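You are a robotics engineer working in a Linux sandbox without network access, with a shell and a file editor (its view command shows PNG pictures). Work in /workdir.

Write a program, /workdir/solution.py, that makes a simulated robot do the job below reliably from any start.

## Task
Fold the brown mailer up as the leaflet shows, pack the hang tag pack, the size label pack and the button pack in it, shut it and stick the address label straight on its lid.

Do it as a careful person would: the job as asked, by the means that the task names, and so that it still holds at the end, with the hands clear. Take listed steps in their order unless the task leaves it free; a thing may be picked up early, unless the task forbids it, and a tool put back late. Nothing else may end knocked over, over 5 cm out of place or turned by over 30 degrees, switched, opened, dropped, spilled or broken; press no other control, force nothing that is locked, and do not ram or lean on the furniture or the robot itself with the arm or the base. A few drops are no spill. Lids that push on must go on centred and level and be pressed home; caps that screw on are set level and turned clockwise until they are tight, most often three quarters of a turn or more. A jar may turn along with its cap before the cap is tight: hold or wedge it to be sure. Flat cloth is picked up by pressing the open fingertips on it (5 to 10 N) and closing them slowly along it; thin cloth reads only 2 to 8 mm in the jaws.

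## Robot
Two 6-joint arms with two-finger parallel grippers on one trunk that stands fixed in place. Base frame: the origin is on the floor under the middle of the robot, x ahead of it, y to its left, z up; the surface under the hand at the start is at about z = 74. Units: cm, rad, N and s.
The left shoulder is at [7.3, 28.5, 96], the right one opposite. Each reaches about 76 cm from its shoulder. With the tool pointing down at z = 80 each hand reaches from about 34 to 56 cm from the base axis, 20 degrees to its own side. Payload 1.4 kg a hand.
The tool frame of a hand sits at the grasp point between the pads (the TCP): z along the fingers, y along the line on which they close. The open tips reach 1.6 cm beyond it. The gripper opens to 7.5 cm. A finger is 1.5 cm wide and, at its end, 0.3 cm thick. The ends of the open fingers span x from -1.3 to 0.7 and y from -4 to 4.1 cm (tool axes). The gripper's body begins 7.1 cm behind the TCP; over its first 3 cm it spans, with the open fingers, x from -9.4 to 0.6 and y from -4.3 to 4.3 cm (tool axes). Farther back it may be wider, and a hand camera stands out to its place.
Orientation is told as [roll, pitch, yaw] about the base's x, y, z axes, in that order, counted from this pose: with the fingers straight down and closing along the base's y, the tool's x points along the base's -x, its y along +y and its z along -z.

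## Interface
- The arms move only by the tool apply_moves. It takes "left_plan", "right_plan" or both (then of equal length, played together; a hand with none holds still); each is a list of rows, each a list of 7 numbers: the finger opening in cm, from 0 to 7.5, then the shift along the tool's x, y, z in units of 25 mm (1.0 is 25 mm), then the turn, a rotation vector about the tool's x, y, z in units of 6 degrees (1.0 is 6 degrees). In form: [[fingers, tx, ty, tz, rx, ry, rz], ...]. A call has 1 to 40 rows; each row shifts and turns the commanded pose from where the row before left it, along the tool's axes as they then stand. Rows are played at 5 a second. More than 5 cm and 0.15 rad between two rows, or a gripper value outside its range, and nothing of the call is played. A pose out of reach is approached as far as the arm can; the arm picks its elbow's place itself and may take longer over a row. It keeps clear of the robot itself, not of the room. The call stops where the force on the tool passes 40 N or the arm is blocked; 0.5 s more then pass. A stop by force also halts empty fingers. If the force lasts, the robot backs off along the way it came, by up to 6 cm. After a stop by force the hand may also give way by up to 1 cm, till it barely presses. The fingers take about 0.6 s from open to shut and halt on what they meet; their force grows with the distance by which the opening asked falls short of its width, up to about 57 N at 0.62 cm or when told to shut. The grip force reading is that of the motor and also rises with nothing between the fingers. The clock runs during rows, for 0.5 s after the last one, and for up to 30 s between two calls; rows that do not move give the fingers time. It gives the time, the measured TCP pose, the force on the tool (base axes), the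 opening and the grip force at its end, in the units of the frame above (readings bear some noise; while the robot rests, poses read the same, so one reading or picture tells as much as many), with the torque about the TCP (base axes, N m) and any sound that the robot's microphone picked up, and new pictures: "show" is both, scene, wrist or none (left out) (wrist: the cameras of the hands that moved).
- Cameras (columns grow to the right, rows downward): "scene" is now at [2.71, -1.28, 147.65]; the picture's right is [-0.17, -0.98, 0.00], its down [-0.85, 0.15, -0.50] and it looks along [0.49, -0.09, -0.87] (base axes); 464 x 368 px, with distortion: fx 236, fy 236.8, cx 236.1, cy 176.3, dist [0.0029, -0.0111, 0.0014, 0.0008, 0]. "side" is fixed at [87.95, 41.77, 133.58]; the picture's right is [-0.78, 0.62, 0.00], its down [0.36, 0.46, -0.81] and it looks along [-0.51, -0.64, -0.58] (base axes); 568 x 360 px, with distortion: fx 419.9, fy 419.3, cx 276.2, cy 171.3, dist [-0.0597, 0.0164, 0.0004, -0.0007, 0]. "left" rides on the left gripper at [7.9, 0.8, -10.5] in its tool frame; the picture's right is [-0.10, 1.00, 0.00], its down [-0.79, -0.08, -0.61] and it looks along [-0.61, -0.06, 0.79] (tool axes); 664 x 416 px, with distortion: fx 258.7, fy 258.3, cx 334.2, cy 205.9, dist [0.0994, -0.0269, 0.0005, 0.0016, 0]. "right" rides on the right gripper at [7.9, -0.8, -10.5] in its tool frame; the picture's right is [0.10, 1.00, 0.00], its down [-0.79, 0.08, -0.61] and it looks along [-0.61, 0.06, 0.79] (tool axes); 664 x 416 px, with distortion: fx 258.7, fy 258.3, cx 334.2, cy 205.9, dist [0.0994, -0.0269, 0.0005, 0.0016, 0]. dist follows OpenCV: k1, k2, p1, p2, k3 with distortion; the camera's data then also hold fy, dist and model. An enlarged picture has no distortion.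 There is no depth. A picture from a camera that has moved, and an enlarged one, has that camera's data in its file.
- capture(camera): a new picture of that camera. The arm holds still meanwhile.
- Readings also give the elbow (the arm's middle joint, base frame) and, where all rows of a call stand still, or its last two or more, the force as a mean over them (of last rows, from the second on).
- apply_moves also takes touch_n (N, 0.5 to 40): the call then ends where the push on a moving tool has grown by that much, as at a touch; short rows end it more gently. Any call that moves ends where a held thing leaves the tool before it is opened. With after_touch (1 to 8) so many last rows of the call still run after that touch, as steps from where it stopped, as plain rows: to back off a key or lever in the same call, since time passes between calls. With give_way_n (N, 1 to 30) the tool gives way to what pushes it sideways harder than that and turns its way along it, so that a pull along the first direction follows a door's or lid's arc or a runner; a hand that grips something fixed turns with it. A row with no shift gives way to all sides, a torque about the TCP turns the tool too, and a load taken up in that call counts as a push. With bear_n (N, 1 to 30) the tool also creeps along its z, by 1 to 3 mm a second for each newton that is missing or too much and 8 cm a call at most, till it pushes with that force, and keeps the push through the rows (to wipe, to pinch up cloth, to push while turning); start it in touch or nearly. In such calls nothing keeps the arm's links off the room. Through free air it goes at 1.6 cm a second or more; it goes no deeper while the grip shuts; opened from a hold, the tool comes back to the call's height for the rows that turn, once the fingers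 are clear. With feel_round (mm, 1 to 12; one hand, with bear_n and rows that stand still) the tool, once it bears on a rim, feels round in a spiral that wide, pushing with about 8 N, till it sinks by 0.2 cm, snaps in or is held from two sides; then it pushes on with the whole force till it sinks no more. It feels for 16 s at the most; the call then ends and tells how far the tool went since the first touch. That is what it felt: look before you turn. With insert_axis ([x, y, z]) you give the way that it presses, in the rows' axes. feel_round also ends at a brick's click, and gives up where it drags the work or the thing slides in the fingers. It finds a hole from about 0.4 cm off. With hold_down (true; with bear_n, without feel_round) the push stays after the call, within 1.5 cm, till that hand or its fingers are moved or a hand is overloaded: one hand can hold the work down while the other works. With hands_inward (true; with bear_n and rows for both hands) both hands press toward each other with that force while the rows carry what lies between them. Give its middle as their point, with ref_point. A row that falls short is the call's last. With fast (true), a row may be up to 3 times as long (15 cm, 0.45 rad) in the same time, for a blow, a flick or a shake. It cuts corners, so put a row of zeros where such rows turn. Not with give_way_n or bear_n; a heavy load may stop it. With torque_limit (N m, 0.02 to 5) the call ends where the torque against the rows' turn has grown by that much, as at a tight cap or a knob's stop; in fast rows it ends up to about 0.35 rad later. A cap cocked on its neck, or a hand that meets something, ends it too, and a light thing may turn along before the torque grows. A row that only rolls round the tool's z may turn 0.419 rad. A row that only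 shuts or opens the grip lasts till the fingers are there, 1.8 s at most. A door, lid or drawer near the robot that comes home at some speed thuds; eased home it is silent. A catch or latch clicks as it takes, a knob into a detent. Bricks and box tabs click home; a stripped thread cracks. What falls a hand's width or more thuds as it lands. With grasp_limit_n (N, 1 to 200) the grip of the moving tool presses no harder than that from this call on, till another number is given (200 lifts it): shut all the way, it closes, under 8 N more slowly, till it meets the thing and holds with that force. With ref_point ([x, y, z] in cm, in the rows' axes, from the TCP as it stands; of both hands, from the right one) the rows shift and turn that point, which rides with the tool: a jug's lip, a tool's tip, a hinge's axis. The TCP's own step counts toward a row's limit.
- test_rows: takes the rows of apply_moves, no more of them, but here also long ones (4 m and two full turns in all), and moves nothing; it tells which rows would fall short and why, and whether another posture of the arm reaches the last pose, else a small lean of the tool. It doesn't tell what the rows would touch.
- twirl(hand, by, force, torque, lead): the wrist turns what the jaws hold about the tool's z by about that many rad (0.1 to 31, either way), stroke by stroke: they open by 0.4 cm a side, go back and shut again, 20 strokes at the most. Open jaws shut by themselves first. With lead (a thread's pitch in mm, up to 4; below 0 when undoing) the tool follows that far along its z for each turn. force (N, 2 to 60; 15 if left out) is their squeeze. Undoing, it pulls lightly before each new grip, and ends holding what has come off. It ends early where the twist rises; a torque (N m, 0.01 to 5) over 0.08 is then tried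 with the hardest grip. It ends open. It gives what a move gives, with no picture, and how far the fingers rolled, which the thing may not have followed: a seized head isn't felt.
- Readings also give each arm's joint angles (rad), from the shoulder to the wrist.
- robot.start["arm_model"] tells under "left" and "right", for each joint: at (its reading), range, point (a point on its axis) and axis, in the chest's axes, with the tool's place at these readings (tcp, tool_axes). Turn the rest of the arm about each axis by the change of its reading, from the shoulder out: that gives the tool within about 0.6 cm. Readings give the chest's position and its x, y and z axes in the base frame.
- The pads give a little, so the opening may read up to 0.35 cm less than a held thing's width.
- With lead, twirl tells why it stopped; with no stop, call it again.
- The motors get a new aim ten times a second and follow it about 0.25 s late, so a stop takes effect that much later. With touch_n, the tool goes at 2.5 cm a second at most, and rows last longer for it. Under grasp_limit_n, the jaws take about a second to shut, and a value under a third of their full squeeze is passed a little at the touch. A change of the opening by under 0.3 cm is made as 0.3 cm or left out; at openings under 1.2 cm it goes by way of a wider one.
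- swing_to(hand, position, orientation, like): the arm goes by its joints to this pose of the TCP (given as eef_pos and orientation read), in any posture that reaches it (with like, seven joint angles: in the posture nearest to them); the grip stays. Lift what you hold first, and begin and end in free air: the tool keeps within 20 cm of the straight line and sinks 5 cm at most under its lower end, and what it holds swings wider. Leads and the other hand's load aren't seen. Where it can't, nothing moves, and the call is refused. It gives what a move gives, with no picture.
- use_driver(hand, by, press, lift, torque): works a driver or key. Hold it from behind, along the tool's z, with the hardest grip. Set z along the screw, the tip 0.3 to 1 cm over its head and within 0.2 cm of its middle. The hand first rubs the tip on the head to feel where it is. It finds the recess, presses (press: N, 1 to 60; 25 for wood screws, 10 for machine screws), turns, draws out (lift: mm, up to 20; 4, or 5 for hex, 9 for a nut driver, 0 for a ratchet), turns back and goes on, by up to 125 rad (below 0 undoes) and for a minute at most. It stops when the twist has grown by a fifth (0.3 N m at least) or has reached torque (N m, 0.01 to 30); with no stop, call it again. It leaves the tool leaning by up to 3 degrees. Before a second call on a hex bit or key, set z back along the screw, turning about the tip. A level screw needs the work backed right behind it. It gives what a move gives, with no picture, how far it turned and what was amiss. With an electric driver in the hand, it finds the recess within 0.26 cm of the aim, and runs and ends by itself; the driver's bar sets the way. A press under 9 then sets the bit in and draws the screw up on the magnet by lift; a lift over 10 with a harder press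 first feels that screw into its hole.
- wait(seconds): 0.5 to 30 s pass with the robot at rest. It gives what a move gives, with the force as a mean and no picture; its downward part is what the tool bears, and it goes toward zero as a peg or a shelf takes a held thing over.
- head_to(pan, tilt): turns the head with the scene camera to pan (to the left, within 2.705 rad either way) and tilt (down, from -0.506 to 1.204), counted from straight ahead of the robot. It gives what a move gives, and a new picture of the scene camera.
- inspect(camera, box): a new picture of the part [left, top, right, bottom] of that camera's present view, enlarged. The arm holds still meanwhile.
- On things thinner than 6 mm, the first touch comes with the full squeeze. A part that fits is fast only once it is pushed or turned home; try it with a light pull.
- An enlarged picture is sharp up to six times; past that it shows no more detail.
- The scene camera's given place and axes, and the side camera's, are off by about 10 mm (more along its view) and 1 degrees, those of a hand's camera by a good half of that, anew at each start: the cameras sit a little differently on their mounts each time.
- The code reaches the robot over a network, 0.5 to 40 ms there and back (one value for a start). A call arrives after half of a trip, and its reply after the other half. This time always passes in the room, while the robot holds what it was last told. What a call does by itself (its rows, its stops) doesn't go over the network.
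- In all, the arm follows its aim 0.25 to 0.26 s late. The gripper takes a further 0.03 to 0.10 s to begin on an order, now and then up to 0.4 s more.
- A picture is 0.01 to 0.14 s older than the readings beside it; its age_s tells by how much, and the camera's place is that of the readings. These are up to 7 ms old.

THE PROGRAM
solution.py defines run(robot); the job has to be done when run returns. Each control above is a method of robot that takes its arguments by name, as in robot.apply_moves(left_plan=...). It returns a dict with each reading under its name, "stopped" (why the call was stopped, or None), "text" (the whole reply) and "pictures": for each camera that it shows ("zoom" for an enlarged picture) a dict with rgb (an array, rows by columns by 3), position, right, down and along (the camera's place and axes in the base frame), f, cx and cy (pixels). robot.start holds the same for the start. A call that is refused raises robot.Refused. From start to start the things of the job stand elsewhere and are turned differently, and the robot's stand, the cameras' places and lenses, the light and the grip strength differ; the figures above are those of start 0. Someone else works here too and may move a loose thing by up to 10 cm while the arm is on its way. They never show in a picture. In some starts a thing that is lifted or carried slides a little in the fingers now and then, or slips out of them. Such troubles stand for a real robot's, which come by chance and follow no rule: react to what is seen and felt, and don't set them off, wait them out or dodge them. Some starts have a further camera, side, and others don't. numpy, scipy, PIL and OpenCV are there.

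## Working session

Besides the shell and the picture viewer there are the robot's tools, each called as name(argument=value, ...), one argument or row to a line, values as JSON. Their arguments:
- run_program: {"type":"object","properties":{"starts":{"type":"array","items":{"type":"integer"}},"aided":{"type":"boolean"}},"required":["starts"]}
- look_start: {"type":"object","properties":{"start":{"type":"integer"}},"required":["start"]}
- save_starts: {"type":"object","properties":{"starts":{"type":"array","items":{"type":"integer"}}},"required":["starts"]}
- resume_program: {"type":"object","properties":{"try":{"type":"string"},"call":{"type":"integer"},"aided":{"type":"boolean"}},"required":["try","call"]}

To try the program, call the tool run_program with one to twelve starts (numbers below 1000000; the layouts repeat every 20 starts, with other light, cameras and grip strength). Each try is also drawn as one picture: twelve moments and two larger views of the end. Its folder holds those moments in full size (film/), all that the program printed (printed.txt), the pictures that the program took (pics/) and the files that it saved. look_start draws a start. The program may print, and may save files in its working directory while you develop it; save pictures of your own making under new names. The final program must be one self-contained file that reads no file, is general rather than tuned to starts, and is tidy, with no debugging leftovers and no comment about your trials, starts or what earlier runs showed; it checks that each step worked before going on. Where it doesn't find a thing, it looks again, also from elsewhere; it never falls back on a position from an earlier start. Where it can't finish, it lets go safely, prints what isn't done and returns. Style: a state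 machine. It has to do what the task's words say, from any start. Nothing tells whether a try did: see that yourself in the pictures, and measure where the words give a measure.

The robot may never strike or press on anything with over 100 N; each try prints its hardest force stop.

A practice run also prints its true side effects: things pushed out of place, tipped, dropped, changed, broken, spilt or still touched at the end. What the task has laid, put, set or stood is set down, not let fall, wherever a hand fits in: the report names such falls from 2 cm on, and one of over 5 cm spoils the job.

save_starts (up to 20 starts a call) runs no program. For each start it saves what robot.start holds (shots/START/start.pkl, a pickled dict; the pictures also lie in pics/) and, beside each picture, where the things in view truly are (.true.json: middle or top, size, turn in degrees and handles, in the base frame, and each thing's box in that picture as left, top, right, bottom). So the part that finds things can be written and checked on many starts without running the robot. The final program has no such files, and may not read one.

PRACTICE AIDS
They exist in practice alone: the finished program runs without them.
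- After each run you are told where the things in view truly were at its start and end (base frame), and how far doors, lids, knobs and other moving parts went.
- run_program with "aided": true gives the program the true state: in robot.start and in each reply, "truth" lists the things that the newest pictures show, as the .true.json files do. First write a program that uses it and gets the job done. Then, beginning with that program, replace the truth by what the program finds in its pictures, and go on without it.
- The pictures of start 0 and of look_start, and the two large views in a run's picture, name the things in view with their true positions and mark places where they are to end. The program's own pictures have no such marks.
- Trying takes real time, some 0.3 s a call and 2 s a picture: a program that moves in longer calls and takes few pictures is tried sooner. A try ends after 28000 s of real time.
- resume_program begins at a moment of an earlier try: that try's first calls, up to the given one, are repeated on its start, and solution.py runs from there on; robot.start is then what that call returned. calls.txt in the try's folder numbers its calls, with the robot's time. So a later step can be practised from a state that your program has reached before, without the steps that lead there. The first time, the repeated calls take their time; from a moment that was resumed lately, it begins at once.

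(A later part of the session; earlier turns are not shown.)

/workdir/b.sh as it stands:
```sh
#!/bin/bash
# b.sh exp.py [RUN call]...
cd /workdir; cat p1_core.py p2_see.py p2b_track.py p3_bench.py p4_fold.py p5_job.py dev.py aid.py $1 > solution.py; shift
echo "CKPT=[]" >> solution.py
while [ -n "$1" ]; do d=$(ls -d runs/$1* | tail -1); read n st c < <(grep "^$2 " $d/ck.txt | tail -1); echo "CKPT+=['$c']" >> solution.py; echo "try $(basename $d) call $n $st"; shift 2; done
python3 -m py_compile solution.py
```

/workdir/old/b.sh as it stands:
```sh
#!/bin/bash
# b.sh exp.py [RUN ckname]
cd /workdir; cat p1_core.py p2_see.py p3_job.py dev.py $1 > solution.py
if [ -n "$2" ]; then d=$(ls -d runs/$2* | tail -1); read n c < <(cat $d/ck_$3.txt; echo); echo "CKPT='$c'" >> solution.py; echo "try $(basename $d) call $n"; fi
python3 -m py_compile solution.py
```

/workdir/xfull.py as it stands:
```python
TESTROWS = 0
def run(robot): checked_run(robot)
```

```bash
cd /workdir; sed -n 300,583p p5_job.py
```

```text
    BACK_EARS = "folding the back ears"
    FRONT_WALL = "raising the front wall"
    FRONT_EARS = "folding the front ears"
    OUTER_WALLS = "creasing the outer walls"
    SIDE_WALLS = "locking the side walls"
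    PACKS = "packing the packs"
    WINGS = "folding the lid's wings"
    LID = "shutting the lid"
    LABEL = "sticking the label on"
    RUB = "pressing the label down"
    DONE = "done"


class GiveUp(Exception):
    """A step has been tried too often."""


class Job(Packer):
    """The state machine. A state's method checks what was last seen, acts once if need be, and returns the next state."""
    BOTH = ("right", "left")

    def __init__(self, robot):
        super().__init__(robot)
        self.state, self.tries, self.calibrated, self.packed = State.SURVEY, Counter(), set(), []

    def run(self):
        try:
            while self.state is not State.DONE:
                try:
                    self.state = getattr(self, "do_" + self.state.name.lower())()
                except (Trouble, self.robot.Refused) as trouble:
                    print(f"While {self.state.value}: {trouble}")
                    self.recover()
        except GiveUp as reason:
            states = list(State)
            print(f"Gave up {reason}. Not done:", "; ".join(state.value for state in states[states.index(self.state):-1]))
        self.holding.clear()
        self.free_hands()

    def may_try(self, what, times):
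        self.tries[what] += 1
        return self.tries[what] <= times

    def insist(self, what, times):
        if not self.may_try(what, times):
            raise GiveUp(what)

    def free_hands(self):
        """Takes the hands off the work, the one that pressed it down last. A held pack is set down; a label or a wall is kept."""
        hands = self.hands
        for h in (hands.moved_last, OTHER[hands.moved_last]):
            try:
                if h in self.holding:
                    self.move(h, self.holding[h])
                    continue
                if h == "right" and h in self.held:
                    self.lift_off(h, 3)
                    self.put_pack_back()
                if h in self.held:
                    self.travel(h, LOOKOUT[h]._replace(g=0), load=6)
                    continue
                if hands.pose(h)[0][2] < TABLE + 16 or hands.opening[h] < 7.5:
                    self.let_go(h, 6)
                self.travel(h, LOOKOUT[h])
            except (Trouble, self.robot.Refused) as trouble:
                print(f"While freeing the {h} hand: {trouble}")

    def recover(self):
        """Frees the hands and looks at everything afresh."""
        while True:
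            self.insist("recovering", 15)
            self.free_hands()
            try:
                if len(self.calibrated) == 2:
                    self.look(*self.loose_creases())
                    if not self.holding and not self.held:
                        self.find_packs([name for name in PACKS if name not in self.packed])
                return
            except (Trouble, self.robot.Refused) as trouble:
                print(f"While looking again: {trouble}")

    def moved_to_place(self, slack):
        """Takes one step towards having the blank at the work place with no pack in the way, if that is needed."""
        way = self.way_to_place()
        if blocking := [name for name, place in self.packs.items() if self.in_way(name, place, way)]:
            self.insist("moving packs out of the way", 12)
            if not any(self.shift_pack(name, way) for name in sorted(self.packs, key=lambda name: name not in blocking)):
                raise Trouble(f"there is no free place for the {blocking[0]}")
            self.find_packs(PACKS)
        elif self.off_place() > slack and self.may_try(f"sliding the blank while {self.state.value}", 10):
            self.slide_blank(way)
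            self.look()
        else:
            return False
        return True

    # ---- the states

    def do_survey(self):
        self.insist("looking for the things", 3)
        self.centre = vec(35, 0, TABLE)
        self.park()
        if self.find_blank(with_head=True) < 0.6:
            raise Trouble("the flat mailer is not clearly seen")
        self.find_bounds()
        return State.CALIBRATE

    def do_calibrate(self):
        for h in self.BOTH:
            if h not in self.calibrated:
                self.insist("calibrating the hands", 6)
                centre, yaw, share = self.centre, self.yaw, self.calibrate_hand(h)
                self.find_blank()
                if share > 0.7 and np.linalg.norm(self.centre - centre) < 0.3 and abs(wrap(self.yaw - yaw)) < 1:
                    self.calibrated.add(h)
                return State.CALIBRATE
        self.find_label()
        self.find_packs(PACKS)
        return State.PLACE

    def do_place(self):
        return State.PLACE if self.moved_to_place(1) else State.INNER_WALLS

    def do_inner_walls(self):
        if self.moved_to_place(2):
            return State.INNER_WALLS
        for h in self.BOTH:
            if self.folds[h + " top"] + self.folds[h + " inner"] < 29:
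                self.insist(f"creasing the {h} inner wall", 25)
                self.crease_inner_wall(h)
                self.look(h + " inner")
                return State.INNER_WALLS
        return State.BACK_EARS

    def do_back_ears(self):
        for side in self.BOTH:
            name = side + " back ear"
            if self.folds[name] < 76 or self.folds[name] < 82 and self.may_try("finishing the " + name, 2):
                if not self.moved_to_place(2):
                    self.insist("folding the " + name, 25)
                    self.fold_back_ear(side)
                    self.look(name)
                return State.BACK_EARS
        return State.FRONT_WALL

    def do_front_wall(self):
        if self.moved_to_place(1.6):
            return State.FRONT_WALL
        if self.folds["front"] < 56:
            self.insist("raising the front wall", 25)
            self.raise_front()
        elif self.folds["front"] < 72 or self.folds["front"] < 76 and self.may_try("finishing the front wall", 2):
            self.insist("setting the front wall", 6)
            self.set_front()
        else:
            return State.FRONT_EARS
        self.look("front")
        return State.FRONT_WALL

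    def do_front_ears(self):
        for h in self.BOTH:
            name = h + " front ear"
            if self.folds[name] < 78:
                self.insist("folding the " + name, 4)
                self.fold_front_ear(h)
                self.look(name)
                return State.FRONT_EARS
        return State.FRONT_EARS if self.moved_to_place(2) else State.OUTER_WALLS

    def do_outer_walls(self):
        for h in self.BOTH:
            if self.folds[h + " outer"] < 30:
                self.insist(f"creasing the {h} outer wall", 4)
                self.crease_outer_wall(h)
                self.look(h + " outer", h + " inner")
                return State.OUTER_WALLS
        if min(self.folds[f"{h} {ear} ear"] for h in SIDE for ear in ("front", "back")) < 70:
            self.insist("folding the ears again", 3)
            return State.BACK_EARS
        return State.SIDE_WALLS

    def do_side_walls(self):
        h = next((h for h in self.BOTH if not self.locked(h)), None)
        for holder in [holder for holder in self.holding if self.locked(OTHER[holder])]:
            self.let_go(holder)
        if h is None:
            self.look()
            return State.PACKS
        holder, off = OTHER[h], abs(self.off_hold())
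        if holder not in self.holding:
            self.insist("holding the box", 7)
            self.pinch_wall(holder) if self.locked(holder) else self.hold_back_up()
            self.look("back")
        elif not self.locked(holder) and (self.folds["back"] < 70 or off[2] > 4.5 and self.may_try("taking the ears anew", 3)):
            self.let_back_down()
            self.look(*self.loose_creases())
        elif (off[:2].max() > 1.3 or self.locked(holder) and off[2] > 4) and self.may_try("shifting the held box", 8):
            self.shift_hold(holder)
            self.look()
        else:
            self.insist(f"locking the {h} wall", 6)
            self.roll_wall(h)
            self.look(h + " outer", h + " top", h + " inner")
        return State.SIDE_WALLS

    def do_packs(self):
        if self.off_place() > 2.5 and self.may_try("moving the box", 3):
            self.carry_box()
            self.look()
            return State.PACKS
        waiting = [name for name in PACKS if name not in self.packed]
        if not waiting:
            return State.WINGS
        name, level = waiting[0], len(self.packed)
        self.insist("packing the " + name, 6)
        self.find_packs(waiting)
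        if name in self.packs and np.linalg.norm(self.local(self.packs[name][0])[:2]) > 9:
            found = self.grasp(name, *self.packs[name], (0, 10, -12, 20))
            if not found:
                self.shift_pack(name, self.way_to_place()[-1:])
                return State.PACKS
            self.pack(name, *found, level)
        if self.in_box(self.look(), name, level):
            self.packed.append(name)
            self.packs.pop(name, None)
        return State.PACKS

    def do_wings(self):
        least = min(self.folds[h + " wing"] for h in SIDE)
        if least < 45:
            self.insist("creasing the wings", 3)
            self.crease_wings()
        elif least < 84 and self.may_try("flattening the wings", 3):
            self.flatten_wings()
        else:
            return State.LID
        self.look("left wing", "right wing", "lid")
        return State.WINGS

    def do_lid(self):
        if self.tucked() and (self.lid_gap() < 1 or not self.may_try("pressing the lid home", 1 if self.lid_gap() < 6 else 4)):
            return State.LABEL
        if self.tucked():
            self.shut_lid()
        elif self.folds["lid"] > 16:
            self.insist("raising the lid again", 6)
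            self.raise_lid()
        elif min(self.folds[h + " wing"] for h in SIDE) < 75 and self.may_try("going back to the wings", 1):
            return State.WINGS
        elif self.off_place() > 3.5 and self.may_try("moving the box", 5):
            self.carry_box()
        elif self.folds["tuck"] < 22:
            self.insist("creasing the tuck flap", 5)
            self.crease_tuck()
        else:
            self.insist("shutting the lid", 5)
            self.shut_lid()
        self.look("lid", "tuck")
        return State.LID

    def do_label(self):
        self.insist("sticking the label on", 4)
        if "left" not in self.held:
            if self.tries["sticking the label on"] > 1 and self.label_on_lid(self.look()):
                return State.RUB
            self.find_label()
            self.take_label()
        self.stick_label()
        return State.RUB

    def do_rub(self):
        self.insist("pressing the label down", 3)
        self.rub_label()
        seen = self.label_on_lid(self.look("lid"))
        if seen is None:
            raise Trouble("the label is not seen on the lid")
        if self.lid_gap() > 6:
            raise Trouble("the lid is not quite shut")
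        print(f"The mailer is shut; the label lies {seen[0]:.1f} cm from its place, turned by {abs(seen[1]):.0f} degrees.")
        return State.DONE


def run(robot):
    Job(robot).run()
```

```bash
cd /workdir; ./b.sh xfull.py && cat aid.py | head -150; cat dev.py | head -120
```

```text
BOUNDS={(36.6,-10.0):(24,75,-56),(36.6,4.3):(18,75,-46),(25.5,-2.3):(15,63,-44),(34.1,-11.2):(17,68,-48),(38.0,-3.7):(25.5,77,-44),(33.2,3.2):(19,70,-43),(42.5,4.9):(25,77,-44),(44.1,2.3):(26.5,81,-43),(39.3,2.0):(24,77,-44),(39.2,0.7):(21,74,-42),(38.8,2.1):(29.5,77,-44),(51.0,-2.3):(25,78,-43),(43.3,2.2):(20,74,-45),(26.7,4.0):(15,66,-44),(41.5,-3.3):(29.5,85,-44),(31.3,-1.1):(17,68,-45),(38.9,0.1):(24.5,70,-45),(25.3,1.1):(15,68,-44),(33.7,3.9):(21,71,-45),(34.7,-0.9):(21,71,-45)}
def fmt(folds, keys=None): return ' '.join(f"{short(k)}={v:.0f}" for k, v in folds.items() if (abs(v) > 1.5 if keys is None else k in keys))
def logged(cls, names):
    for n in names:
        def w(s, *a, _f=getattr(cls, n), _n=n, **k):
            log(f'- {s.robot.n} {_n}', *[x for x in a if isinstance(x, (str, int, float))]); return _f(s, *a, **k)
        setattr(cls, n, w)
def stepped(cls):
    for st in list(State)[:-1]:
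        def w(s, _f=getattr(cls, 'do_' + st.name.lower())):
            s.ck(); return _f(s)
        setattr(cls, 'do_' + st.name.lower(), w)
class Logged(Dev): pass
logged(Logged, 'fold_back_ear raise_front crease_inner_wall set_front fold_front_ear crease_outer_wall hold_back_up roll_wall crease_wings flatten_wings crease_tuck shut_lid raise_lid shift_hold slide_blank carry_box take_pack shift_pack draw_pack_in pack take_label stick_label rub_label recover pinch_wall'.split())
stepped(Logged)
def true_state(s):
    T = s.robot.truth; t = T.get('brown mailer')
    folds = {keyof(k): v['now'] for k, v in T.items() if 'now' in v and keyof(k) in PANELS}
    if t: c, y = s.gauged(t['centre'], t['yaw']); return vec(*c[:2], TABLE), y, folds, t['tilt']
    return None, None, folds, None
class Aided(Logged):
    def find_bounds(s):
        s.save('over', [s.overview()], centre=s.centre, yaw=s.yaw); s.set_gauge(); s.robot.inspect(camera='scene', box=[150, 20, 330, 140])
        f, l, w = BOUNDS[min(BOUNDS, key=lambda k: np.linalg.norm(s.gauge[0][:2] - k))]; d = s.gauge[1] - s.gauge[0]
        s.table_front, s.wall, s.leaflet = f, w, np.linspace((l, -25, 0), (l, 25, 0), 40); log('gauge', s.gauge, 'bounds', f, l, w)
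    def calibrate_hand(s, h):
        r = Job.calibrate_hand(s, h); log('cal', h, '%.2f' % r, np.degrees(s.hands.arm[h].errors[:6]).round(1)); return r
    def true_pack(s, n):
        t = s.robot.truth.get(n); return t and s.gauged(t['centre'], t['yaw'] - 90)
    def true_label(s):
        t = s.robot.truth.get('address label'); return t and s.gauged(t['centre'], t['yaw'])
    def find_packs(s, names):
        s.park(); s.robot.truth.clear(); o = s.overview(); first = not getattr(s, 'had_packs', 0); s.had_packs = 1
        if any(n not in s.robot.truth for n in names):
            s.travel('right', Stop(vec(27, -28, TABLE + 24), down(180), 7.5)); s.save('hsearch', [s.hand_view('right')])
        for n in names:
            s.packs.pop(n, None); p = s.true_pack(n); log('   pack', n, p)
            if p:
                s.packs[n] = p
                if first: s.save('pack', [s.close_up(o, block(*p, (14, 14, 2)))], name=n)
    def find_label(s):
        s.park(); o = s.overview(); s.label = s.true_label(); log('   label', s.label)
        s.save('label', [s.close_up(o, block(*s.label, (14, 14, 2))), o])
    def look(s, *changed):
        s.robot.truth.clear(); before = s.centre, s.yaw, dict(s.folds)
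        for h in SIDE: s.travel(h, LOOKOUT[h])
        frames = panel_frames(s.folds)
        points = [s.world(frames[name][0] @ vec(u, v, 0) + frames[name][1]) for name, (*_, outline) in PANELS.items() for u, v in outline]
        views = [s.close_up(s.overview(), points, 10)] + [s.hand_view(h) for h in SIDE]
        c, y, folds, tilt = true_state(s)
        if c is None or any(k not in folds for k in changed if k in PANELS and k != 'base'):
            try: s.robot.capture(camera='side'); c, y, folds, tilt = true_state(s)
            except s.robot.Refused: pass
        s.save('look', views, centre=before[0], yaw=before[1], folds=before[2], changed=changed, packs=dict(s.packs), packed=list(s.packed), label=s.label, state=s.state.name)
        if c is not None: s.centre, s.yaw = c, y
        s.folds.update(folds)
        log(f'  LOOK {s.robot.n} t={s.robot.t:.0f}', c if c is None else c[:2].round(1), '%.0f' % s.yaw, f'TILT {tilt}' if tilt else '', '| pred', fmt(before[2], changed[:4]), '|', fmt(folds), '| hidden', ' '.join(short(k) for k in PANELS if k not in folds and k != 'base'))
def aided_run(robot, cls=None):
    s = (cls or Aided)(robot); G = globals()
    def fit_pack(view, n, c, y): s.save('hpack', [view], name=n, guess=(c, y)); return s.true_pack(n)
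    def fit_label(view, c, y): s.save('hlabel', [view], guess=(c, y)); return s.true_label()
    def fit_hanging_label(view, expected, axes): s.save('hang', [view], expected=expected, axes=axes); log('   hang', expected, s.true_label()); return 0, 0, 0
    G.update(fit_pack=fit_pack, fit_label=fit_label, fit_hanging_label=fit_hanging_label, print=lambda *a: log('PRINT', *a))
    try: s.run()
    except Exception: log(traceback.format_exc())
    t = s.robot.truth.get('address label'); m = s.robot.truth.get('brown mailer')
    if t and m: log('label in box frame', (vec(*t['centre']) - vec(*m['centre'][:2], 74)) @ yawed(m['yaw'] + 90), wrap(t['yaw'] - m['yaw']), t['tilt'])
    log('END', s.state.name, s.robot.n, s.robot.t)
def tr(s, tag, keys, h=None, cams=('side', 'scene'), hs=()):
    """log the truth of some creases, taking as few pictures as needed"""
    s.robot.truth.clear()
    for c in ([h] if h else []) + list(cams):
        try: s.robot.capture(camera=c)
        except s.robot.Refused: continue
        c_, y, folds, tilt = true_state(s)
        if all(k in folds for k in keys): break
    log('  TR', s.robot.n, tag, ' '.join(f"{short(k)}={folds[k]:.1f}" if k in folds else short(k) + '=?' for k in keys), '' if c_ is None else f'box {c_[:2].round(1)} {y:.0f} {tilt}',
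        *[f"| {x[0]} g={s.hands.width(x):.2f} gf={s.hands.last[x + '_grasp_force']:.0f} tip={s.where(x).round(2)} f={(s.hands.force(x) @ yawed(s.yaw)).round(0)} read={(vec(*s.hands.last[x + '_contact_force']) @ yawed(s.yaw)).round(0)}" for x in hs or ([h] if h else [])])
    return folds
Dev.tr = tr
class Checked(Logged):
    def find_bounds(s):
        Job.find_bounds(s); s.set_gauge(); s.robot.inspect(camera='scene', box=[150, 20, 330, 140])
        log('gauge', s.gauge, 'bounds', s.table_front, s.wall, s.leaflet[:, 0].min(), BOUNDS[min(BOUNDS, key=lambda k: np.linalg.norm(s.gauge[0][:2] - k))])
    calibrate_hand = Aided.calibrate_hand; true_pack = Aided.true_pack; true_label = Aided.true_label
    def find_packs(s, names):
        Job.find_packs(s, names); o = []
        for n in names:
            p, t = s.packs.get(n), s.true_pack(n)
            o.append(short(n) + (' MISSING' if p is None else f' {p[0][:2].round(0)} {p[1]:.0f}') + ('' if p is not None and t is not None and np.linalg.norm(p[0] - t[0]) < .6 else f' TRUE {t}'))
        log('   packs', *o)
    def find_label(s):
        Job.find_label(s); log('   label', s.label, s.true_label())
    def look(s, *changed):
        s.robot.truth.clear(); before = s.centre, s.yaw, dict(s.folds); G = globals(); real = G['track_mailer']; got = []
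        def spy(views, guesses, ch): r = real(views, guesses, ch); got.append((views, guesses, r)); return r
        G['track_mailer'] = spy
        try: return Job.look(s, *changed)
        finally:
            G['track_mailer'] = real
            if got:
                s.save('look', got[0][0], centre=before[0], yaw=before[1], folds=before[2], guesses=got[0][1], changed=changed, packs=dict(s.packs), packed=list(s.packed), label=s.label, state=s.state.name)
                c, y, folds, tilt = true_state(s); bad = [f'{short(k)}={s.folds[k]:.0f}/{v:.0f}' for k, v in folds.items() if abs(s.folds[k] - v) > 6]
                if c is not None and (np.linalg.norm(c - s.centre) > .45 or abs(wrap(y - s.yaw)) > 1.5): bad.append(f'{c[:2].round(1)} {y:.0f}')
                log(f'  LOOK {s.robot.n} t={s.robot.t:.0f}', s.centre[:2].round(1), '%.0f' % s.yaw, f'TILT {tilt}' if tilt else '', '| pred', fmt(before[2], changed[:4]), '|', fmt({**s.folds, **folds}), '| share', *['%.2f' % g[2][1] for g in got], *(['WRONG'] + bad if bad else []))
TRACE = {}; FELT = []
def traced_move(s, h, stops, **how):
    r = Job.move(s, h, stops, **how); who = sys._getframe(1).f_code.co_name
    if who == 'press': FELT.append(f"{-stops[0].push[2]:.0f}/{np.linalg.norm(s.hands.last[h + '_contact_force']):.0f}")
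    if who in TRACE: s.tr(who, TRACE[who], cams=('side', 'scene', 'right'), hs=(h,))
    return r
def seat(s, h):
    n = s.robot.n; FELT.clear(); r = None
    try: r = Job.seat_tabs(s, h); return r
    finally: log('   seat', h, r, 'calls', s.robot.n - n, *FELT)
Checked.move = traced_move; Checked.seat_tabs = seat
def checked_run(robot, cls=None):
    s = (cls or Checked)(robot); G = globals(); real = dict(G)
    def fit_hanging_label(view, expected, axes):
        s.save('hang', [view], expected=expected, axes=axes); r = real['fit_hanging_label'](view, expected, axes); t = s.true_label(); log('   hang', r, 'true', t and ((t[0] - expected) @ axes, wrap(t[1] - s.yaw))); return r
    G.update(fit_hanging_label=fit_hanging_label, print=lambda *a: log('PRINT', *a))
    try: s.run()
    except Exception: log(traceback.format_exc())
    t = s.robot.truth.get('address label'); m = s.robot.truth.get('brown mailer')
    if t and m: log('label in box frame', (vec(*t['centre']) - vec(*m['centre'][:2], 74)) @ yawed(m['yaw'] + 90), wrap(t['yaw'] - m['yaw']), t['tilt'])
    log('END', s.state.name, s.robot.n, s.robot.t)


# ---------------------------------------------------------------- DEV ONLY
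import sys, pickle, base64, zlib, time, traceback
np.set_printoptions(precision=2, suppress=True, linewidth=200)
LOG = open('log.txt', 'w', buffering=1)
def log(*a): LOG.write(' '.join(map(str, a)) + '\n')
def short(n): return ''.join(w[0] for w in n.split()) if ' ' in n else n
def keyof(n): return n.replace('brown mailer ', '').replace(' wall top', ' top').replace(' wall', '').replace(' flap', '').replace('lid wing', 'wing')
def packed_view(v): return dict(png=cv2.imencode('.png', v.rgb)[1], p=v.p, R=v.R, focal=v.focal, middle=v.middle, lens=v.lens, white=v.white)
class Counting:
    def __init__(s, r): s._r = r; s.n = 0; s.start = r.start; s.Refused = r.Refused; s.truth = {}; s.t = 0
    def __getattr__(s, k):
        f = getattr(s._r, k)
        def g(**kw):
            if k == 'apply_moves' and globals().get('TESTROWS', 1):
                P = {a: b for a, b in kw.items() if a.endswith('_plan')}
                if max(np.abs(np.array(b)[:, 1:]).max() for b in P.values()) > 0.02:
                    t = s._r.test_rows(**P)['text']; s.n += 1
                    if 'short' in t: log('   SHORT', s.n, sys._getframe(3).f_code.co_name, sys._getframe(4).f_code.co_name, re.sub(r'row (\d+)(, \d+)*', r'r\1', t).replace('\n', ' ')[:150])
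            s.n += 1; r = f(**kw); s.t = r.get('time_s', s.t)
            if r.get('stopped'): log('   STOP', s.n, r['stopped'][:260])
            for l in r.get('text', '').split('\n'):
                if 'out of reach' in l: log('   SHORT', s.n, '<'.join(sys._getframe(k).f_code.co_name for k in range(2, 6)).replace('move<', '').replace('traced_', ''), l.replace('out of reach, approached as far as the arm can: ', '')[:130], 'of', max([len(b) for a, b in kw.items() if a.endswith('_plan')] or [0]))
            if r.get('pictures'): s.truth.update({t['name']: t for t in r.get('truth', [])})
            for l in r.get('text', '').split('\n'):
                if any(w in l.lower() for w in ('sound', 'heard', 'click', 'thud', 'microph')): log('   SOUND', s.n, l[:90])
            return r
        return g
class Dev(Job):
    def __init__(s, robot):
        ck = globals().get('CKPT'); robot = Counting(robot); s.gauge = None; s.saved = 0
        if not ck or robot.start['time_s'] < 1: Job.__init__(s, robot); return
        d = min((pickle.loads(zlib.decompress(base64.b64decode(c))) for c in ck), key=lambda d: abs(d['hands']['last']['time_s'] - robot.start['time_s']) + abs(vec(*d['hands']['last']['right_eef_pos']) - robot.start['right_eef_pos']).sum())
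        s.holding = {}; s.__dict__.update(d['job']); s.robot = robot; robot.n = d['n']; s.state = State[s.state]; s.held = {h: (n, Stop(*x)) for h, (n, x) in s.held.items()}; s.holding = {h: Stop(*x) for h, x in s.holding.items()}
        log('RESUME', d['n'], d['hands']['last']['time_s'], robot.start['time_s'])
        s.hands = object.__new__(Hands); s.hands.__dict__.update(d['hands']); s.hands.robot = robot; s.hands.arm = {}
        for h in SIDE: a = s.hands.arm[h] = object.__new__(Arm); a.__dict__.update(d['arm'][h])
    def ck(s):
        H = {k: v for k, v in s.hands.__dict__.items() if k not in ('robot', 'arm')}; H['last'] = {k: v for k, v in H['last'].items() if k not in ('pictures', 'truth')}
        J = {k: v for k, v in s.__dict__.items() if k not in ('robot', 'hands')}; J['state'] = s.state.name; J['holding'] = {h: tuple(x) for h, x in s.holding.items()}; J['held'] = {h: (n, tuple(x)) for h, (n, x) in s.held.items()}
        d = dict(job=J, hands=H, arm={h: a.__dict__ for h, a in s.hands.arm.items()}, n=s.robot.n)
        open('ck.txt', 'a').write(f"{s.robot.n} {s.state.name} " + base64.b64encode(zlib.compress(pickle.dumps(d))).decode() + '\n')
    def save(s, tag, views, **more):
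        s.saved += 1
        pickle.dump(dict(tag=tag, n=s.robot.n, views=[packed_view(v) for v in views], truth=dict(s.robot.truth), gauge=s.gauge, **more), open(f'd{s.robot.n:04d}_{tag}.pkl', 'wb'))
    def st(s, tag, *hs, part=TIP):
        for h in hs or SIDE:
            p, R = s.hands.pose(h); c, Rc = s.hands.goal(h); B = yawed(s.yaw)
            log('  ', s.robot.n, tag, h[0], 'tip', s.where(h, part), 'e', (p + R @ part - c - Rc @ part) @ B, 'er %.0f' % np.degrees(np.linalg.norm(rotvec(R @ Rc.T))), 'f', (s.hands.force(h) @ B).round(1), 'read', (vec(*s.hands.last[h + '_contact_force']) @ B).round(0), 'g', s.hands.width(h))
    def zoom(s, cam='side', p=(0, 0, 5), rad=14):
        if cam not in s.robot.start['pictures'] and cam == 'side' and not globals().get('CKPT'): cam = 'scene'
        v = View(s.robot.capture(camera=cam)['pictures'][cam], vec(0, 0)); P = s.world(p); x, y = v.pixels(P); r = v.focal[0] * rad / np.linalg.norm(P - v.p); rx = r * v.size[0] / v.size[1]
        s.robot.inspect(camera=cam, box=[int(max(0, x - rx)), int(max(0, y - r)), int(min(v.size[0], x + rx)), int(min(v.size[1], y + r))])
    def set_gauge(s):
        t = s.robot.truth['brown mailer']; s.gauge = vec(*t['centre'][:2], 74), s.centre.copy(), wrap(s.yaw - t['yaw'] - 90)
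    def gauged(s, p, yaw):
        t0, c0, dy = s.gauge
        return c0 + yawed(dy) @ (vec(*p) - t0), wrap(yaw + 90 + dy)
```

run_program(
  starts=[160,161,163,167,171,173,176,178,179,162,165,169],
  aided=true,
)

```text
start 160: the program ran to its end; ended at 1206 s after 805 calls; force stops 0; side effects: none; picture: runs/130_start160/film.png
truly, at the start (base frame, cm): brown mailer middle [36.6, -10.0, 74.1], turned -100.0 degrees; hang tag pack middle [48.3, -44.8, 74.8], turned -17.0 degrees; brown mailer inside top [37.0, -10.1, 74.3], turned -100.0 degrees; size label pack middle [51.9, -33.3, 74.8], turned 96.0 degrees; button pack middle [41.6, -34.4, 74.8], turned -129.0 degrees; address label middle [55.2, 16.0, 81.5], turned -66.0 degrees; brown mailer left front ear middle [30.0, 2.4, 74.1], turned to -0.0 degrees (shut 90.0, open 0.0); brown mailer front wall middle [28.0, -8.4, 74.1], turned to 0.0 degrees (shut 90.0, open 0.0); brown mailer left outer wall middle [38.8, 1.8, 74.1], turned to -0.0 degrees (shut 90.0, open 0.0); brown mailer left wall top middle [39.4, 5.2, 74.1], turned to 0.0 degrees (shut 90.0, open 0.0); brown mailer left inner wall middle [40.0, 8.6, 74.1], turned to 0.0 degrees (shut 90.0, open 0.0); brown mailer right wall top middle [33.8, -25.2, 74.1], turned to 0.0 degrees (shut 90.0, open 0.0); brown mailer right inner wall middle [33.2, -28.6, 74.1], turned to 0.0 degrees (shut 90.0, open 0.0); brown mailer right outer wall middle [34.4, -21.8, 74.1], turned to -0.0 degrees (shut 90.0, open 0.0); brown mailer left back ear middle [47.1, -0.7, 74.1], turned to 0.0 degrees (shut 90.0, open 0.0); brown mailer right front ear middle [26.1, -19.3, 74.1], turned to -0.0 degrees (shut 90.0, open 0.0)
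truly, at the end (base frame, cm): brown mailer middle [43.0, -5.9, 74.1], turned -91.0 degrees; hang tag pack middle [43.4, -5.7, 75.1], turned 82.0 degrees; brown mailer inside top [43.4, -5.9, 74.3], turned -91.0 degrees; size label pack middle [43.4, -5.9, 76.8], turned -91.0 degrees; address label middle [43.2, -8.2, 80.4], turned -91.0 degrees; brown mailer right wall top middle [42.8, -14.4, 80.5], turned to 75.1 degrees (shut 90.0, open 0.0); brown mailer right front ear middle [39.7, -14.3, 77.2], turned to 89.5 degrees (shut 90.0, open 0.0); brown mailer left wall top middle [43.1, 2.6, 80.5], turned to 79.3 degrees (shut 90.0, open 0.0); brown mailer left front ear middle [39.9, 2.7, 77.2], turned to 89.5 degrees (shut 90.0, open 0.0); brown mailer right outer wall middle [42.8, -14.7, 77.3], turned to 89.7 degrees (shut 90.0, open 0.0); brown mailer right lid wing middle [42.9, -13.5, 77.9], turned to 90.8 degrees (shut 90.0, open 0.0); brown mailer right inner wall middle [42.8, -14.0, 77.5], turned to 104.0 degrees (shut 90.0, open 0.0); brown mailer left outer wall middle [43.1, 3.0, 77.3], turned to 89.7 degrees (shut 90.0, open 0.0); brown mailer left lid wing middle [43.2, 1.8, 77.9], turned to 89.7 degrees (shut 90.0, open 0.0); brown mailer left inner wall middle [43.1, 2.3, 77.5], turned to 99.9 degrees (shut 90.0, open 0.0); brown mailer right back ear middle [45.9, -14.4, 77.1], turned to 89.5 degrees (shut 90.0, open 0.0)
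truly, parts that move: brown mailer left front ear turns from 90 (shut) to 0 (open) degrees: -0 at the start, -19.2 to 90.1 on the way, 89.5 at the end; brown mailer front wall turns from 90 (shut) to 0 (open) degrees: 0 at the start, 0 to 143.6 on the way, 89.3 at the end; brown mailer left outer wall turns from 90 (shut) to 0 (open) degrees: -0 at the start, -0.1 to 90.4 on the way, 89.7 at the end; brown mailer left wall top turns from 90 (shut) to 0 (open) degrees: 0 at the start, -0.8 to 80.4 on the way, 79.3 at the end; brown mailer left inner wall turns from 90 (shut) to 0 (open) degrees: 0 at the start, -0.1 to 127.2 on the way, 99.9 at the end; brown mailer right wall top turns from 90 (shut) to 0 (open) degrees: 0 at the start, -0.9 to 79.9 on the way, 75.1 at the end; brown mailer right inner wall turns from 90 (shut) to 0 (open) degrees: 0 at the start, -0.3 to 124.3 on the way, 104 at the end; brown mailer right outer wall turns from 90 (shut) to 0 (open) degrees: -0 at the start, -0.1 to 90.5 on the way, 89.7 at the end

start 161: the program ran to its end; ended at 1175 s after 764 calls; force stops 0; side effects: none; picture: runs/130_start161/film.png
truly, at the start (base frame, cm): brown mailer middle [36.6, 4.3, 74.1], turned -87.0 degrees; hang tag pack middle [54.5, -18.2, 74.8], turned 172.0 degrees; brown mailer inside top [37.0, 4.3, 74.3], turned -87.0 degrees; size label pack middle [40.6, -36.2, 74.8], turned -42.0 degrees; button pack middle [58.3, -32.0, 74.8], turned 170.0 degrees; address label middle [49.5, 27.3, 81.5], turned -107.0 degrees; brown mailer left front ear middle [27.4, 14.8, 74.1], turned to -0.0 degrees (shut 90.0, open 0.0); brown mailer left outer wall middle [36.0, 16.3, 74.1], turned to -0.0 degrees (shut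 90.0, open 0.0); brown mailer front wall middle [27.9, 3.8, 74.1], turned to 0.0 degrees (shut 90.0, open 0.0); brown mailer left wall top middle [35.8, 19.7, 74.1], turned to 0.0 degrees (shut 90.0, open 0.0); brown mailer left inner wall middle [35.7, 23.2, 74.1], turned to 0.0 degrees (shut 90.0, open 0.0); brown mailer left back ear middle [44.7, 15.7, 74.1], turned to 0.0 degrees (shut 90.0, open 0.0); brown mailer back wall middle [45.4, 4.7, 74.1], turned to -0.0 degrees (shut 90.0, open 0.0); brown mailer right front ear middle [28.5, -7.1, 74.1], turned to -0.0 degrees (shut 90.0, open 0.0); brown mailer right outer wall middle [37.2, -7.7, 74.1], turned to -0.0 degrees (shut 90.0, open 0.0); brown mailer right inner wall middle [37.6, -14.6, 74.1], turned to 0.0 degrees (shut 90.0, open 0.0)
truly, at the end (base frame, cm): brown mailer middle [39.2, -1.8, 77.0], turned -127.0 degrees; hang tag pack middle [56.7, -23.1, 74.8], turned -179.0 degrees; brown mailer inside top [39.5, -2.0, 76.9], turned -127.0 degrees; size label pack middle [40.6, -36.2, 74.8], turned -42.0 degrees; button pack middle [58.3, -32.0, 74.8], turned 170.0 degrees; address label middle [49.5, 27.3, 81.5], turned -107.0 degrees; brown mailer right inner wall middle [33.2, -14.2, 81.5], turned to 92.1 degrees (shut 90.0, open 0.0); brown mailer front wall middle [35.9, 0.7, 82.9], turned to 73.5 degrees (shut 90.0, open 0.0); brown mailer right wall top middle [31.2, -14.5, 79.1], turned to 9.9 degrees (shut 90.0, open 0.0); brown mailer left front ear middle [43.2, 6.6, 82.2], turned to 74.7 degrees (shut 90.0, open 0.0); brown mailer right front ear middle [32.6, -7.7, 82.2], turned to 85.1 degrees (shut 90.0, open 0.0); brown mailer right outer wall middle [32.6, -11.6, 78.0], turned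 to 21.4 degrees (shut 90.0, open 0.0); brown mailer right back ear middle [39.9, -13.0, 77.2], turned to 87.9 degrees (shut 90.0, open 0.0); brown mailer left outer wall middle [46.7, 7.4, 77.8], turned to 17.7 degrees (shut 90.0, open 0.0); brown mailer left inner wall middle [51.4, 10.7, 81.0], turned to 36.0 degrees (shut 90.0, open 0.0); brown mailer left wall top middle [49.1, 9.8, 78.7], turned to 0.1 degrees (shut 90.0, open 0.0)
truly, parts that move: brown mailer left front ear turns from 90 (shut) to 0 (open) degrees: -0 at the start, -26.5 to 92.4 on the way, 74.7 at the end; brown mailer left outer wall turns from 90 (shut) to 0 (open) degrees: -0 at the start, -0.1 to 90.8 on the way, 17.7 at the end; brown mailer front wall turns from 90 (shut) to 0 (open) degrees: 0 at the start, 0 to 146.3 on the way, 73.5 at the end; brown mailer left wall top turns from 90 (shut) to 0 (open) degrees: 0 at the start, -0.7 to 11.4 on the way, 0.1 at the end; brown mailer left inner wall turns from 90 (shut) to 0 (open) degrees: 0 at the start, -0.4 to 78.6 on the way, 36 at the end; brown mailer left back ear turns from 90 (shut) to 0 (open) degrees: 0 at the start, -0.4 to 163.7 on the way, 85.8 at the end; brown mailer back wall turns from 90 (shut) to 0 (open) degrees: -0 at the start, -0.1 to 89.4 on the way, 43.6 at the end; brown mailer right front ear turns from 90 (shut) to 0 (open) degrees: -0 at the start, -26.5 to 125 on the way, 85.1 at the end

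start 163: the program ran to its end; ended at 1465 s after 1023 calls; force stops 2, the hardest at 41 N; side effects: none; picture: runs/130_start163/film.png
truly, at the start (base frame, cm): brown mailer middle [34.1, -11.2, 74.1], turned -82.0 degrees; hang tag pack middle [38.6, -40.7, 74.8], turned 157.0 degrees; brown mailer inside top [34.5, -11.2, 74.3], turned -82.0 degrees; size label pack middle [51.0, -29.2, 74.8], turned -43.0 degrees; button pack middle [22.4, -32.6, 74.8], turned -121.0 degrees; address label middle [43.8, 24.6, 81.5], turned -97.0 degrees; brown mailer left front ear middle [24.0, -1.5, 74.1], turned to -0.0 degrees (shut 90.0, open 0.0); brown mailer left outer wall middle [32.4, 0.7, 74.1], turned to -0.0 degrees (shut 90.0, open 0.0); brown mailer left wall top middle [32.0, 4.1, 74.1], turned to 0.0 degrees (shut 90.0, open 0.0); brown mailer right inner wall middle [36.6, -29.9, 74.1], turned to 0.0 degrees (shut 90.0, open 0.0); brown mailer left inner wall middle [31.5, 7.5, 74.1], turned to 0.0 degrees (shut 90.0, open 0.0); brown mailer right wall top middle [36.2, -26.5, 74.1], turned to 0.0 degrees (shut 90.0, open 0.0); brown mailer front wall middle [25.4, -12.4, 74.1], turned to 0.0 degrees (shut 90.0, open 0.0); brown mailer left back ear middle [41.2, 0.9, 74.1], turned to 0.0 degrees (shut 90.0, open 0.0); brown mailer right outer wall middle [35.7, -23.1, 74.1], turned to -0.0 degrees (shut 90.0, open 0.0); brown mailer right front ear middle [27.0, -23.3, 74.1], turned to -0.0 degrees (shut 90.0, open 0.0)
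truly, at the end (base frame, cm): brown mailer middle [42.4, -4.3, 74.1], turned -92.0 degrees; hang tag pack middle [43.0, -4.2, 75.1], turned -92.0 degrees; brown mailer inside top [42.8, -4.3, 74.3], turned -92.0 degrees; size label pack middle [43.1, -4.2, 76.8], turned 89.0 degrees; button pack middle [43.2, -4.1, 78.5], turned -91.0 degrees; address label middle [46.3, 24.8, 81.6], turned -87.0 degrees; brown mailer right wall top middle [42.1, -12.8, 80.5], turned to 75.0 degrees (shut 90.0, open 0.0); brown mailer left wall top middle [42.7, 4.2, 80.5], turned to 89.6 degrees (shut 90.0, open 0.0); brown mailer right front ear middle [39.0, -12.7, 77.2], turned to 89.5 degrees (shut 90.0, open 0.0); brown mailer left front ear middle [39.6, 4.3, 77.2], turned to 89.5 degrees (shut 90.0, open 0.0); brown mailer right outer wall middle [42.1, -13.1, 77.3], turned to 89.7 degrees (shut 90.0, open 0.0); brown mailer right inner wall middle [42.1, -12.4, 77.5], turned to 104.1 degrees (shut 90.0, open 0.0); brown mailer right lid wing middle [42.3, -11.9, 77.9], turned to 91.7 degrees (shut 90.0, open 0.0); brown mailer left outer wall middle [42.7, 4.6, 77.3], turned to 89.6 degrees (shut 90.0, open 0.0); brown mailer left lid wing middle [42.8, 3.2, 77.9], turned to 94.0 degrees (shut 90.0, open 0.0); brown mailer left inner wall middle [42.7, 3.9, 77.4], turned to 89.7 degrees (shut 90.0, open 0.0)
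truly, parts that move: brown mailer left front ear turns from 90 (shut) to 0 (open) degrees: -0 at the start, -23.6 to 90.1 on the way, 89.5 at the end; brown mailer left outer wall turns from 90 (shut) to 0 (open) degrees: -0 at the start, -0.1 to 90.4 on the way, 89.6 at the end; brown mailer left wall top turns from 90 (shut) to 0 (open) degrees: 0 at the start, -0.6 to 94.9 on the way, 89.6 at the end; brown mailer right inner wall turns from 90 (shut) to 0 (open) degrees: 0 at the start, -0.4 to 123.7 on the way, 104.1 at the end; brown mailer left inner wall turns from 90 (shut) to 0 (open) degrees: 0 at the start, -0.2 to 126.3 on the way, 89.7 at the end; brown mailer right wall top turns from 90 (shut) to 0 (open) degrees: 0 at the start, -0.6 to 81 on the way, 75 at the end; brown mailer front wall turns from 90 (shut) to 0 (open) degrees: 0 at the start, 0 to 145.3 on the way, 89.4 at the end; brown mailer left back ear turns from 90 (shut) to 0 (open) degrees: 0 at the start, 0 to 164.6 on the way, 89.5 at the end

start 167: the program ran to its end; ended at 1285 s after 854 calls; force stops 0; side effects: none; picture: runs/130_start167/film.png
truly, at the start (base frame, cm): brown mailer middle [44.1, 2.3, 74.1], turned -88.0 degrees; hang tag pack middle [51.4, -30.1, 74.8], turned -30.0 degrees; brown mailer inside top [44.5, 2.3, 74.3], turned -88.0 degrees; size label pack middle [59.5, -17.1, 74.8], turned -83.0 degrees; button pack middle [31.9, -20.0, 74.8], turned 162.0 degrees; address label middle [60.1, 31.6, 81.5], turned -116.0 degrees; brown mailer left front ear middle [35.1, 13.0, 74.1], turned to -0.0 degrees (shut 90.0, open 0.0); brown mailer front wall middle [35.3, 2.0, 74.1], turned to 0.0 degrees (shut 90.0, open 0.0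); brown mailer left outer wall middle [43.7, 14.3, 74.1], turned to -0.0 degrees (shut 90.0, open 0.0); brown mailer left wall top middle [43.6, 17.8, 74.1], turned to 0.0 degrees (shut 90.0, open 0.0); brown mailer left inner wall middle [43.5, 21.2, 74.1], turned to 0.0 degrees (shut 90.0, open 0.0); brown mailer right front ear middle [35.7, -9.0, 74.1], turned to -0.0 degrees (shut 90.0, open 0.0); brown mailer right wall top middle [44.5, -13.2, 74.1], turned to 0.0 degrees (shut 90.0, open 0.0); brown mailer right outer wall middle [44.4, -9.7, 74.1], turned to -0.0 degrees (shut 90.0, open 0.0); brown mailer right inner wall middle [44.6, -16.6, 74.1], turned to 0.0 degrees (shut 90.0, open 0.0); brown mailer left back ear middle [52.4, 13.5, 74.1], turned to 0.0 degrees (shut 90.0, open 0.0)
truly, at the end (base frame, cm): brown mailer middle [42.2, -5.4, 74.1], turned -91.0 degrees; hang tag pack middle [42.7, -5.4, 75.1], turned 89.0 degrees; brown mailer inside top [42.6, -5.4, 74.3], turned -91.0 degrees; size label pack middle [42.7, -5.3, 76.8], turned 89.0 degrees; button pack middle [42.6, -5.5, 78.5], turned -91.0 degrees; address label middle [42.4, -7.5, 80.4], turned -91.0 degrees; brown mailer right wall top middle [42.0, -13.9, 80.5], turned to 77.0 degrees (shut 90.0, open 0.0); brown mailer right front ear middle [38.8, -13.9, 77.2], turned to 89.5 degrees (shut 90.0, open 0.0); brown mailer left wall top middle [42.4, 3.1, 80.5], turned to 78.0 degrees (shut 90.0, open 0.0); brown mailer right outer wall middle [42.0, -14.3, 77.3], turned to 89.7 degrees (shut 90.0, open 0.0); brown mailer right lid wing middle [42.1, -13.0, 77.9], turned to 93.4 degrees (shut 90.0, open 0.0); brown mailer right inner wall middle [42.0, -13.6, 77.5], turned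 to 102.1 degrees (shut 90.0, open 0.0); brown mailer left front ear middle [39.2, 3.2, 77.2], turned to 89.5 degrees (shut 90.0, open 0.0); brown mailer left outer wall middle [42.4, 3.4, 77.3], turned to 89.7 degrees (shut 90.0, open 0.0); brown mailer left inner wall middle [42.4, 2.7, 77.5], turned to 101.2 degrees (shut 90.0, open 0.0); brown mailer right back ear middle [45.1, -14.0, 77.1], turned to 89.5 degrees (shut 90.0, open 0.0)
truly, parts that move: brown mailer left front ear turns from 90 (shut) to 0 (open) degrees: -0 at the start, -24.8 to 90.1 on the way, 89.5 at the end; brown mailer front wall turns from 90 (shut) to 0 (open) degrees: 0 at the start, 0 to 145.7 on the way, 89.3 at the end; brown mailer left outer wall turns from 90 (shut) to 0 (open) degrees: -0 at the start, -0.1 to 90.4 on the way, 89.7 at the end; brown mailer left wall top turns from 90 (shut) to 0 (open) degrees: 0 at the start, -0.7 to 79.9 on the way, 78 at the end; brown mailer left inner wall turns from 90 (shut) to 0 (open) degrees: 0 at the start, -0.2 to 127.8 on the way, 101.2 at the end; brown mailer right front ear turns from 90 (shut) to 0 (open) degrees: -0 at the start, -24.8 to 101.4 on the way, 89.5 at the end; brown mailer right wall top turns from 90 (shut) to 0 (open) degrees: 0 at the start, -0.6 to 79.8 on the way, 77 at the end; brown mailer right outer wall turns from 90 (shut) to 0 (open) degrees: -0 at the start, -0.1 to 90.7 on the way, 89.7 at the end

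start 171: the program ran to its end; ended at 1380 s after 926 calls; force stops 0; side effects: none; picture: runs/130_start171/film.png
truly, at the start (base frame, cm): brown mailer middle [51.0, -2.3, 74.1], turned 30.0 degrees; hang tag pack middle [46.2, -30.6, 74.8], turned -24.0 degrees; brown mailer inside top [50.8, -2.0, 74.3], turned 30.0 degrees; size label pack middle [64.8, -24.6, 74.8], turned -66.0 degrees; button pack middle [31.5, -25.2, 74.8], turned 102.0 degrees; address label middle [58.3, 26.5, 81.5], turned -90.0 degrees; brown mailer left lid wing middle [33.5, 7.7, 74.1], turned to 0.0 degrees (shut 90.0, open 0.0); brown mailer lid middle [42.2, 12.7, 74.1], turned to -0.0 degrees (shut 90.0, open 0.0); brown mailer left back ear middle [37.1, -0.4, 74.1], turned to 0.0 degrees (shut 90.0, open 0.0); brown mailer tuck flap middle [38.0, 19.9, 74.1], turned to -0.0 degrees (shut 90.0, open 0.0); brown mailer back wall middle [46.5, 5.3, 74.1], turned to -0.0 degrees (shut 90.0, open 0.0); brown mailer left inner wall middle [34.7, -11.9, 74.1], turned to 0.0 degrees (shut 90.0, open 0.0); brown mailer left wall top middle [37.6, -10.1, 74.1], turned to 0.0 degrees (shut 90.0, open 0.0); brown mailer left outer wall middle [40.6, -8.4, 74.1], turned to -0.0 degrees (shut 90.0, open 0.0); brown mailer right lid wing middle [50.8, 17.9, 74.1], turned to 0.0 degrees (shut 90.0, open 0.0); brown mailer left front ear middle [45.9, -15.3, 74.1], turned to -0.0 degrees (shut 90.0, open 0.0)
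truly, at the end (base frame, cm): brown mailer middle [41.9, -5.9, 74.1], turned -95.0 degrees; hang tag pack middle [42.4, -5.7, 75.1], turned 85.0 degrees; brown mailer inside top [42.3, -5.9, 74.3], turned -95.0 degrees; size label pack middle [42.4, -6.2, 76.8], turned 85.0 degrees; button pack middle [42.3, -6.0, 78.5], turned -96.0 degrees; address label middle [42.1, -8.1, 80.4], turned -94.0 degrees; brown mailer right wall top middle [41.1, -14.4, 80.5], turned to 77.0 degrees (shut 90.0, open 0.0); brown mailer right front ear middle [38.0, -14.1, 77.2], turned to 89.5 degrees (shut 90.0, open 0.0); brown mailer right outer wall middle [41.1, -14.7, 77.3], turned to 89.7 degrees (shut 90.0, open 0.0); brown mailer right lid wing middle [41.3, -13.5, 77.9], turned to 91.0 degrees (shut 90.0, open 0.0); brown mailer right inner wall middle [41.2, -14.0, 77.5], turned to 102.2 degrees (shut 90.0, open 0.0); brown mailer left wall top middle [42.6, 2.6, 80.5], turned to 80.1 degrees (shut 90.0, open 0.0); brown mailer left front ear middle [39.4, 2.9, 77.2], turned to 89.5 degrees (shut 90.0, open 0.0); brown mailer right back ear middle [44.2, -14.6, 77.1], turned to 89.5 degrees (shut 90.0, open 0.0); brown mailer left outer wall middle [42.6, 2.9, 77.3], turned to 89.6 degrees (shut 90.0, open 0.0); brown mailer left lid wing middle [42.6, 1.7, 77.9], turned to 91.9 degrees (shut 90.0, open 0.0)
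truly, parts that move: brown mailer left lid wing turns from 90 (shut) to 0 (open) degrees: 0 at the start, -0.5 to 172 on the way, 91.9 at the end; brown mailer lid turns from 90 (shut) to 0 (open) degrees: -0 at the start, -1.2 to 91.5 on the way, 91.3 at the end; brown mailer left back ear turns from 90 (shut) to 0 (open) degrees: 0 at the start, 0 to 162.2 on the way, 89.5 at the end; brown mailer tuck flap turns from 90 (shut) to 0 (open) degrees: -0 at the start, -0 to 126.5 on the way, 88.3 at the end; brown mailer back wall turns from 90 (shut) to 0 (open) degrees: -0 at the start, -0.1 to 91.2 on the way, 91.1 at the end; brown mailer left inner wall turns from 90 (shut) to 0 (open) degrees: 0 at the start, -0.5 to 125.6 on the way, 99.1 at the end; brown mailer left wall top turns from 90 (shut) to 0 (open) degrees: 0 at the start, -0.8 to 82.6 on the way, 80.1 at the end; brown mailer left outer wall turns from 90 (shut) to 0 (open) degrees: -0 at the start, -0.1 to 90.9 on the way, 89.6 at the end

start 173: the program ran to its end; ended at 1208 s after 825 calls; force stops 0; side effects: none; picture: runs/130_start173/film.png
truly, at the start (base frame, cm): brown mailer middle [26.7, 4.0, 74.1], turned -95.0 degrees; hang tag pack middle [29.6, -31.1, 74.8], turned 45.0 degrees; brown mailer inside top [27.1, 4.0, 74.3], turned -95.0 degrees; size label pack middle [52.3, -17.0, 74.8], turned 117.0 degrees; button pack middle [38.4, -19.0, 74.8], turned 73.0 degrees; address label middle [50.3, 24.2, 81.5], turned -60.0 degrees; brown mailer left back ear middle [36.3, 14.1, 74.1], turned to 0.0 degrees (shut 90.0, open 0.0); brown mailer left outer wall middle [27.8, 15.9, 74.1], turned to -0.0 degrees (shut 90.0, open 0.0); brown mailer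 back wall middle [35.5, 3.2, 74.1], turned to -0.0 degrees (shut 90.0, open 0.0); brown mailer left wall top middle [28.1, 19.4, 74.1], turned to 0.0 degrees (shut 90.0, open 0.0); brown mailer left inner wall middle [28.4, 22.8, 74.1], turned to 0.0 degrees (shut 90.0, open 0.0); brown mailer left front ear middle [19.1, 15.7, 74.1], turned to -0.0 degrees (shut 90.0, open 0.0); brown mailer right wall top middle [25.2, -11.4, 74.1], turned to 0.0 degrees (shut 90.0, open 0.0); brown mailer right inner wall middle [24.9, -14.8, 74.1], turned to 0.0 degrees (shut 90.0, open 0.0); brown mailer left lid wing middle [45.0, 12.4, 74.1], turned to 0.0 degrees (shut 90.0, open 0.0); brown mailer right back ear middle [34.3, -7.8, 74.1], turned to 0.0 degrees (shut 90.0, open 0.0)
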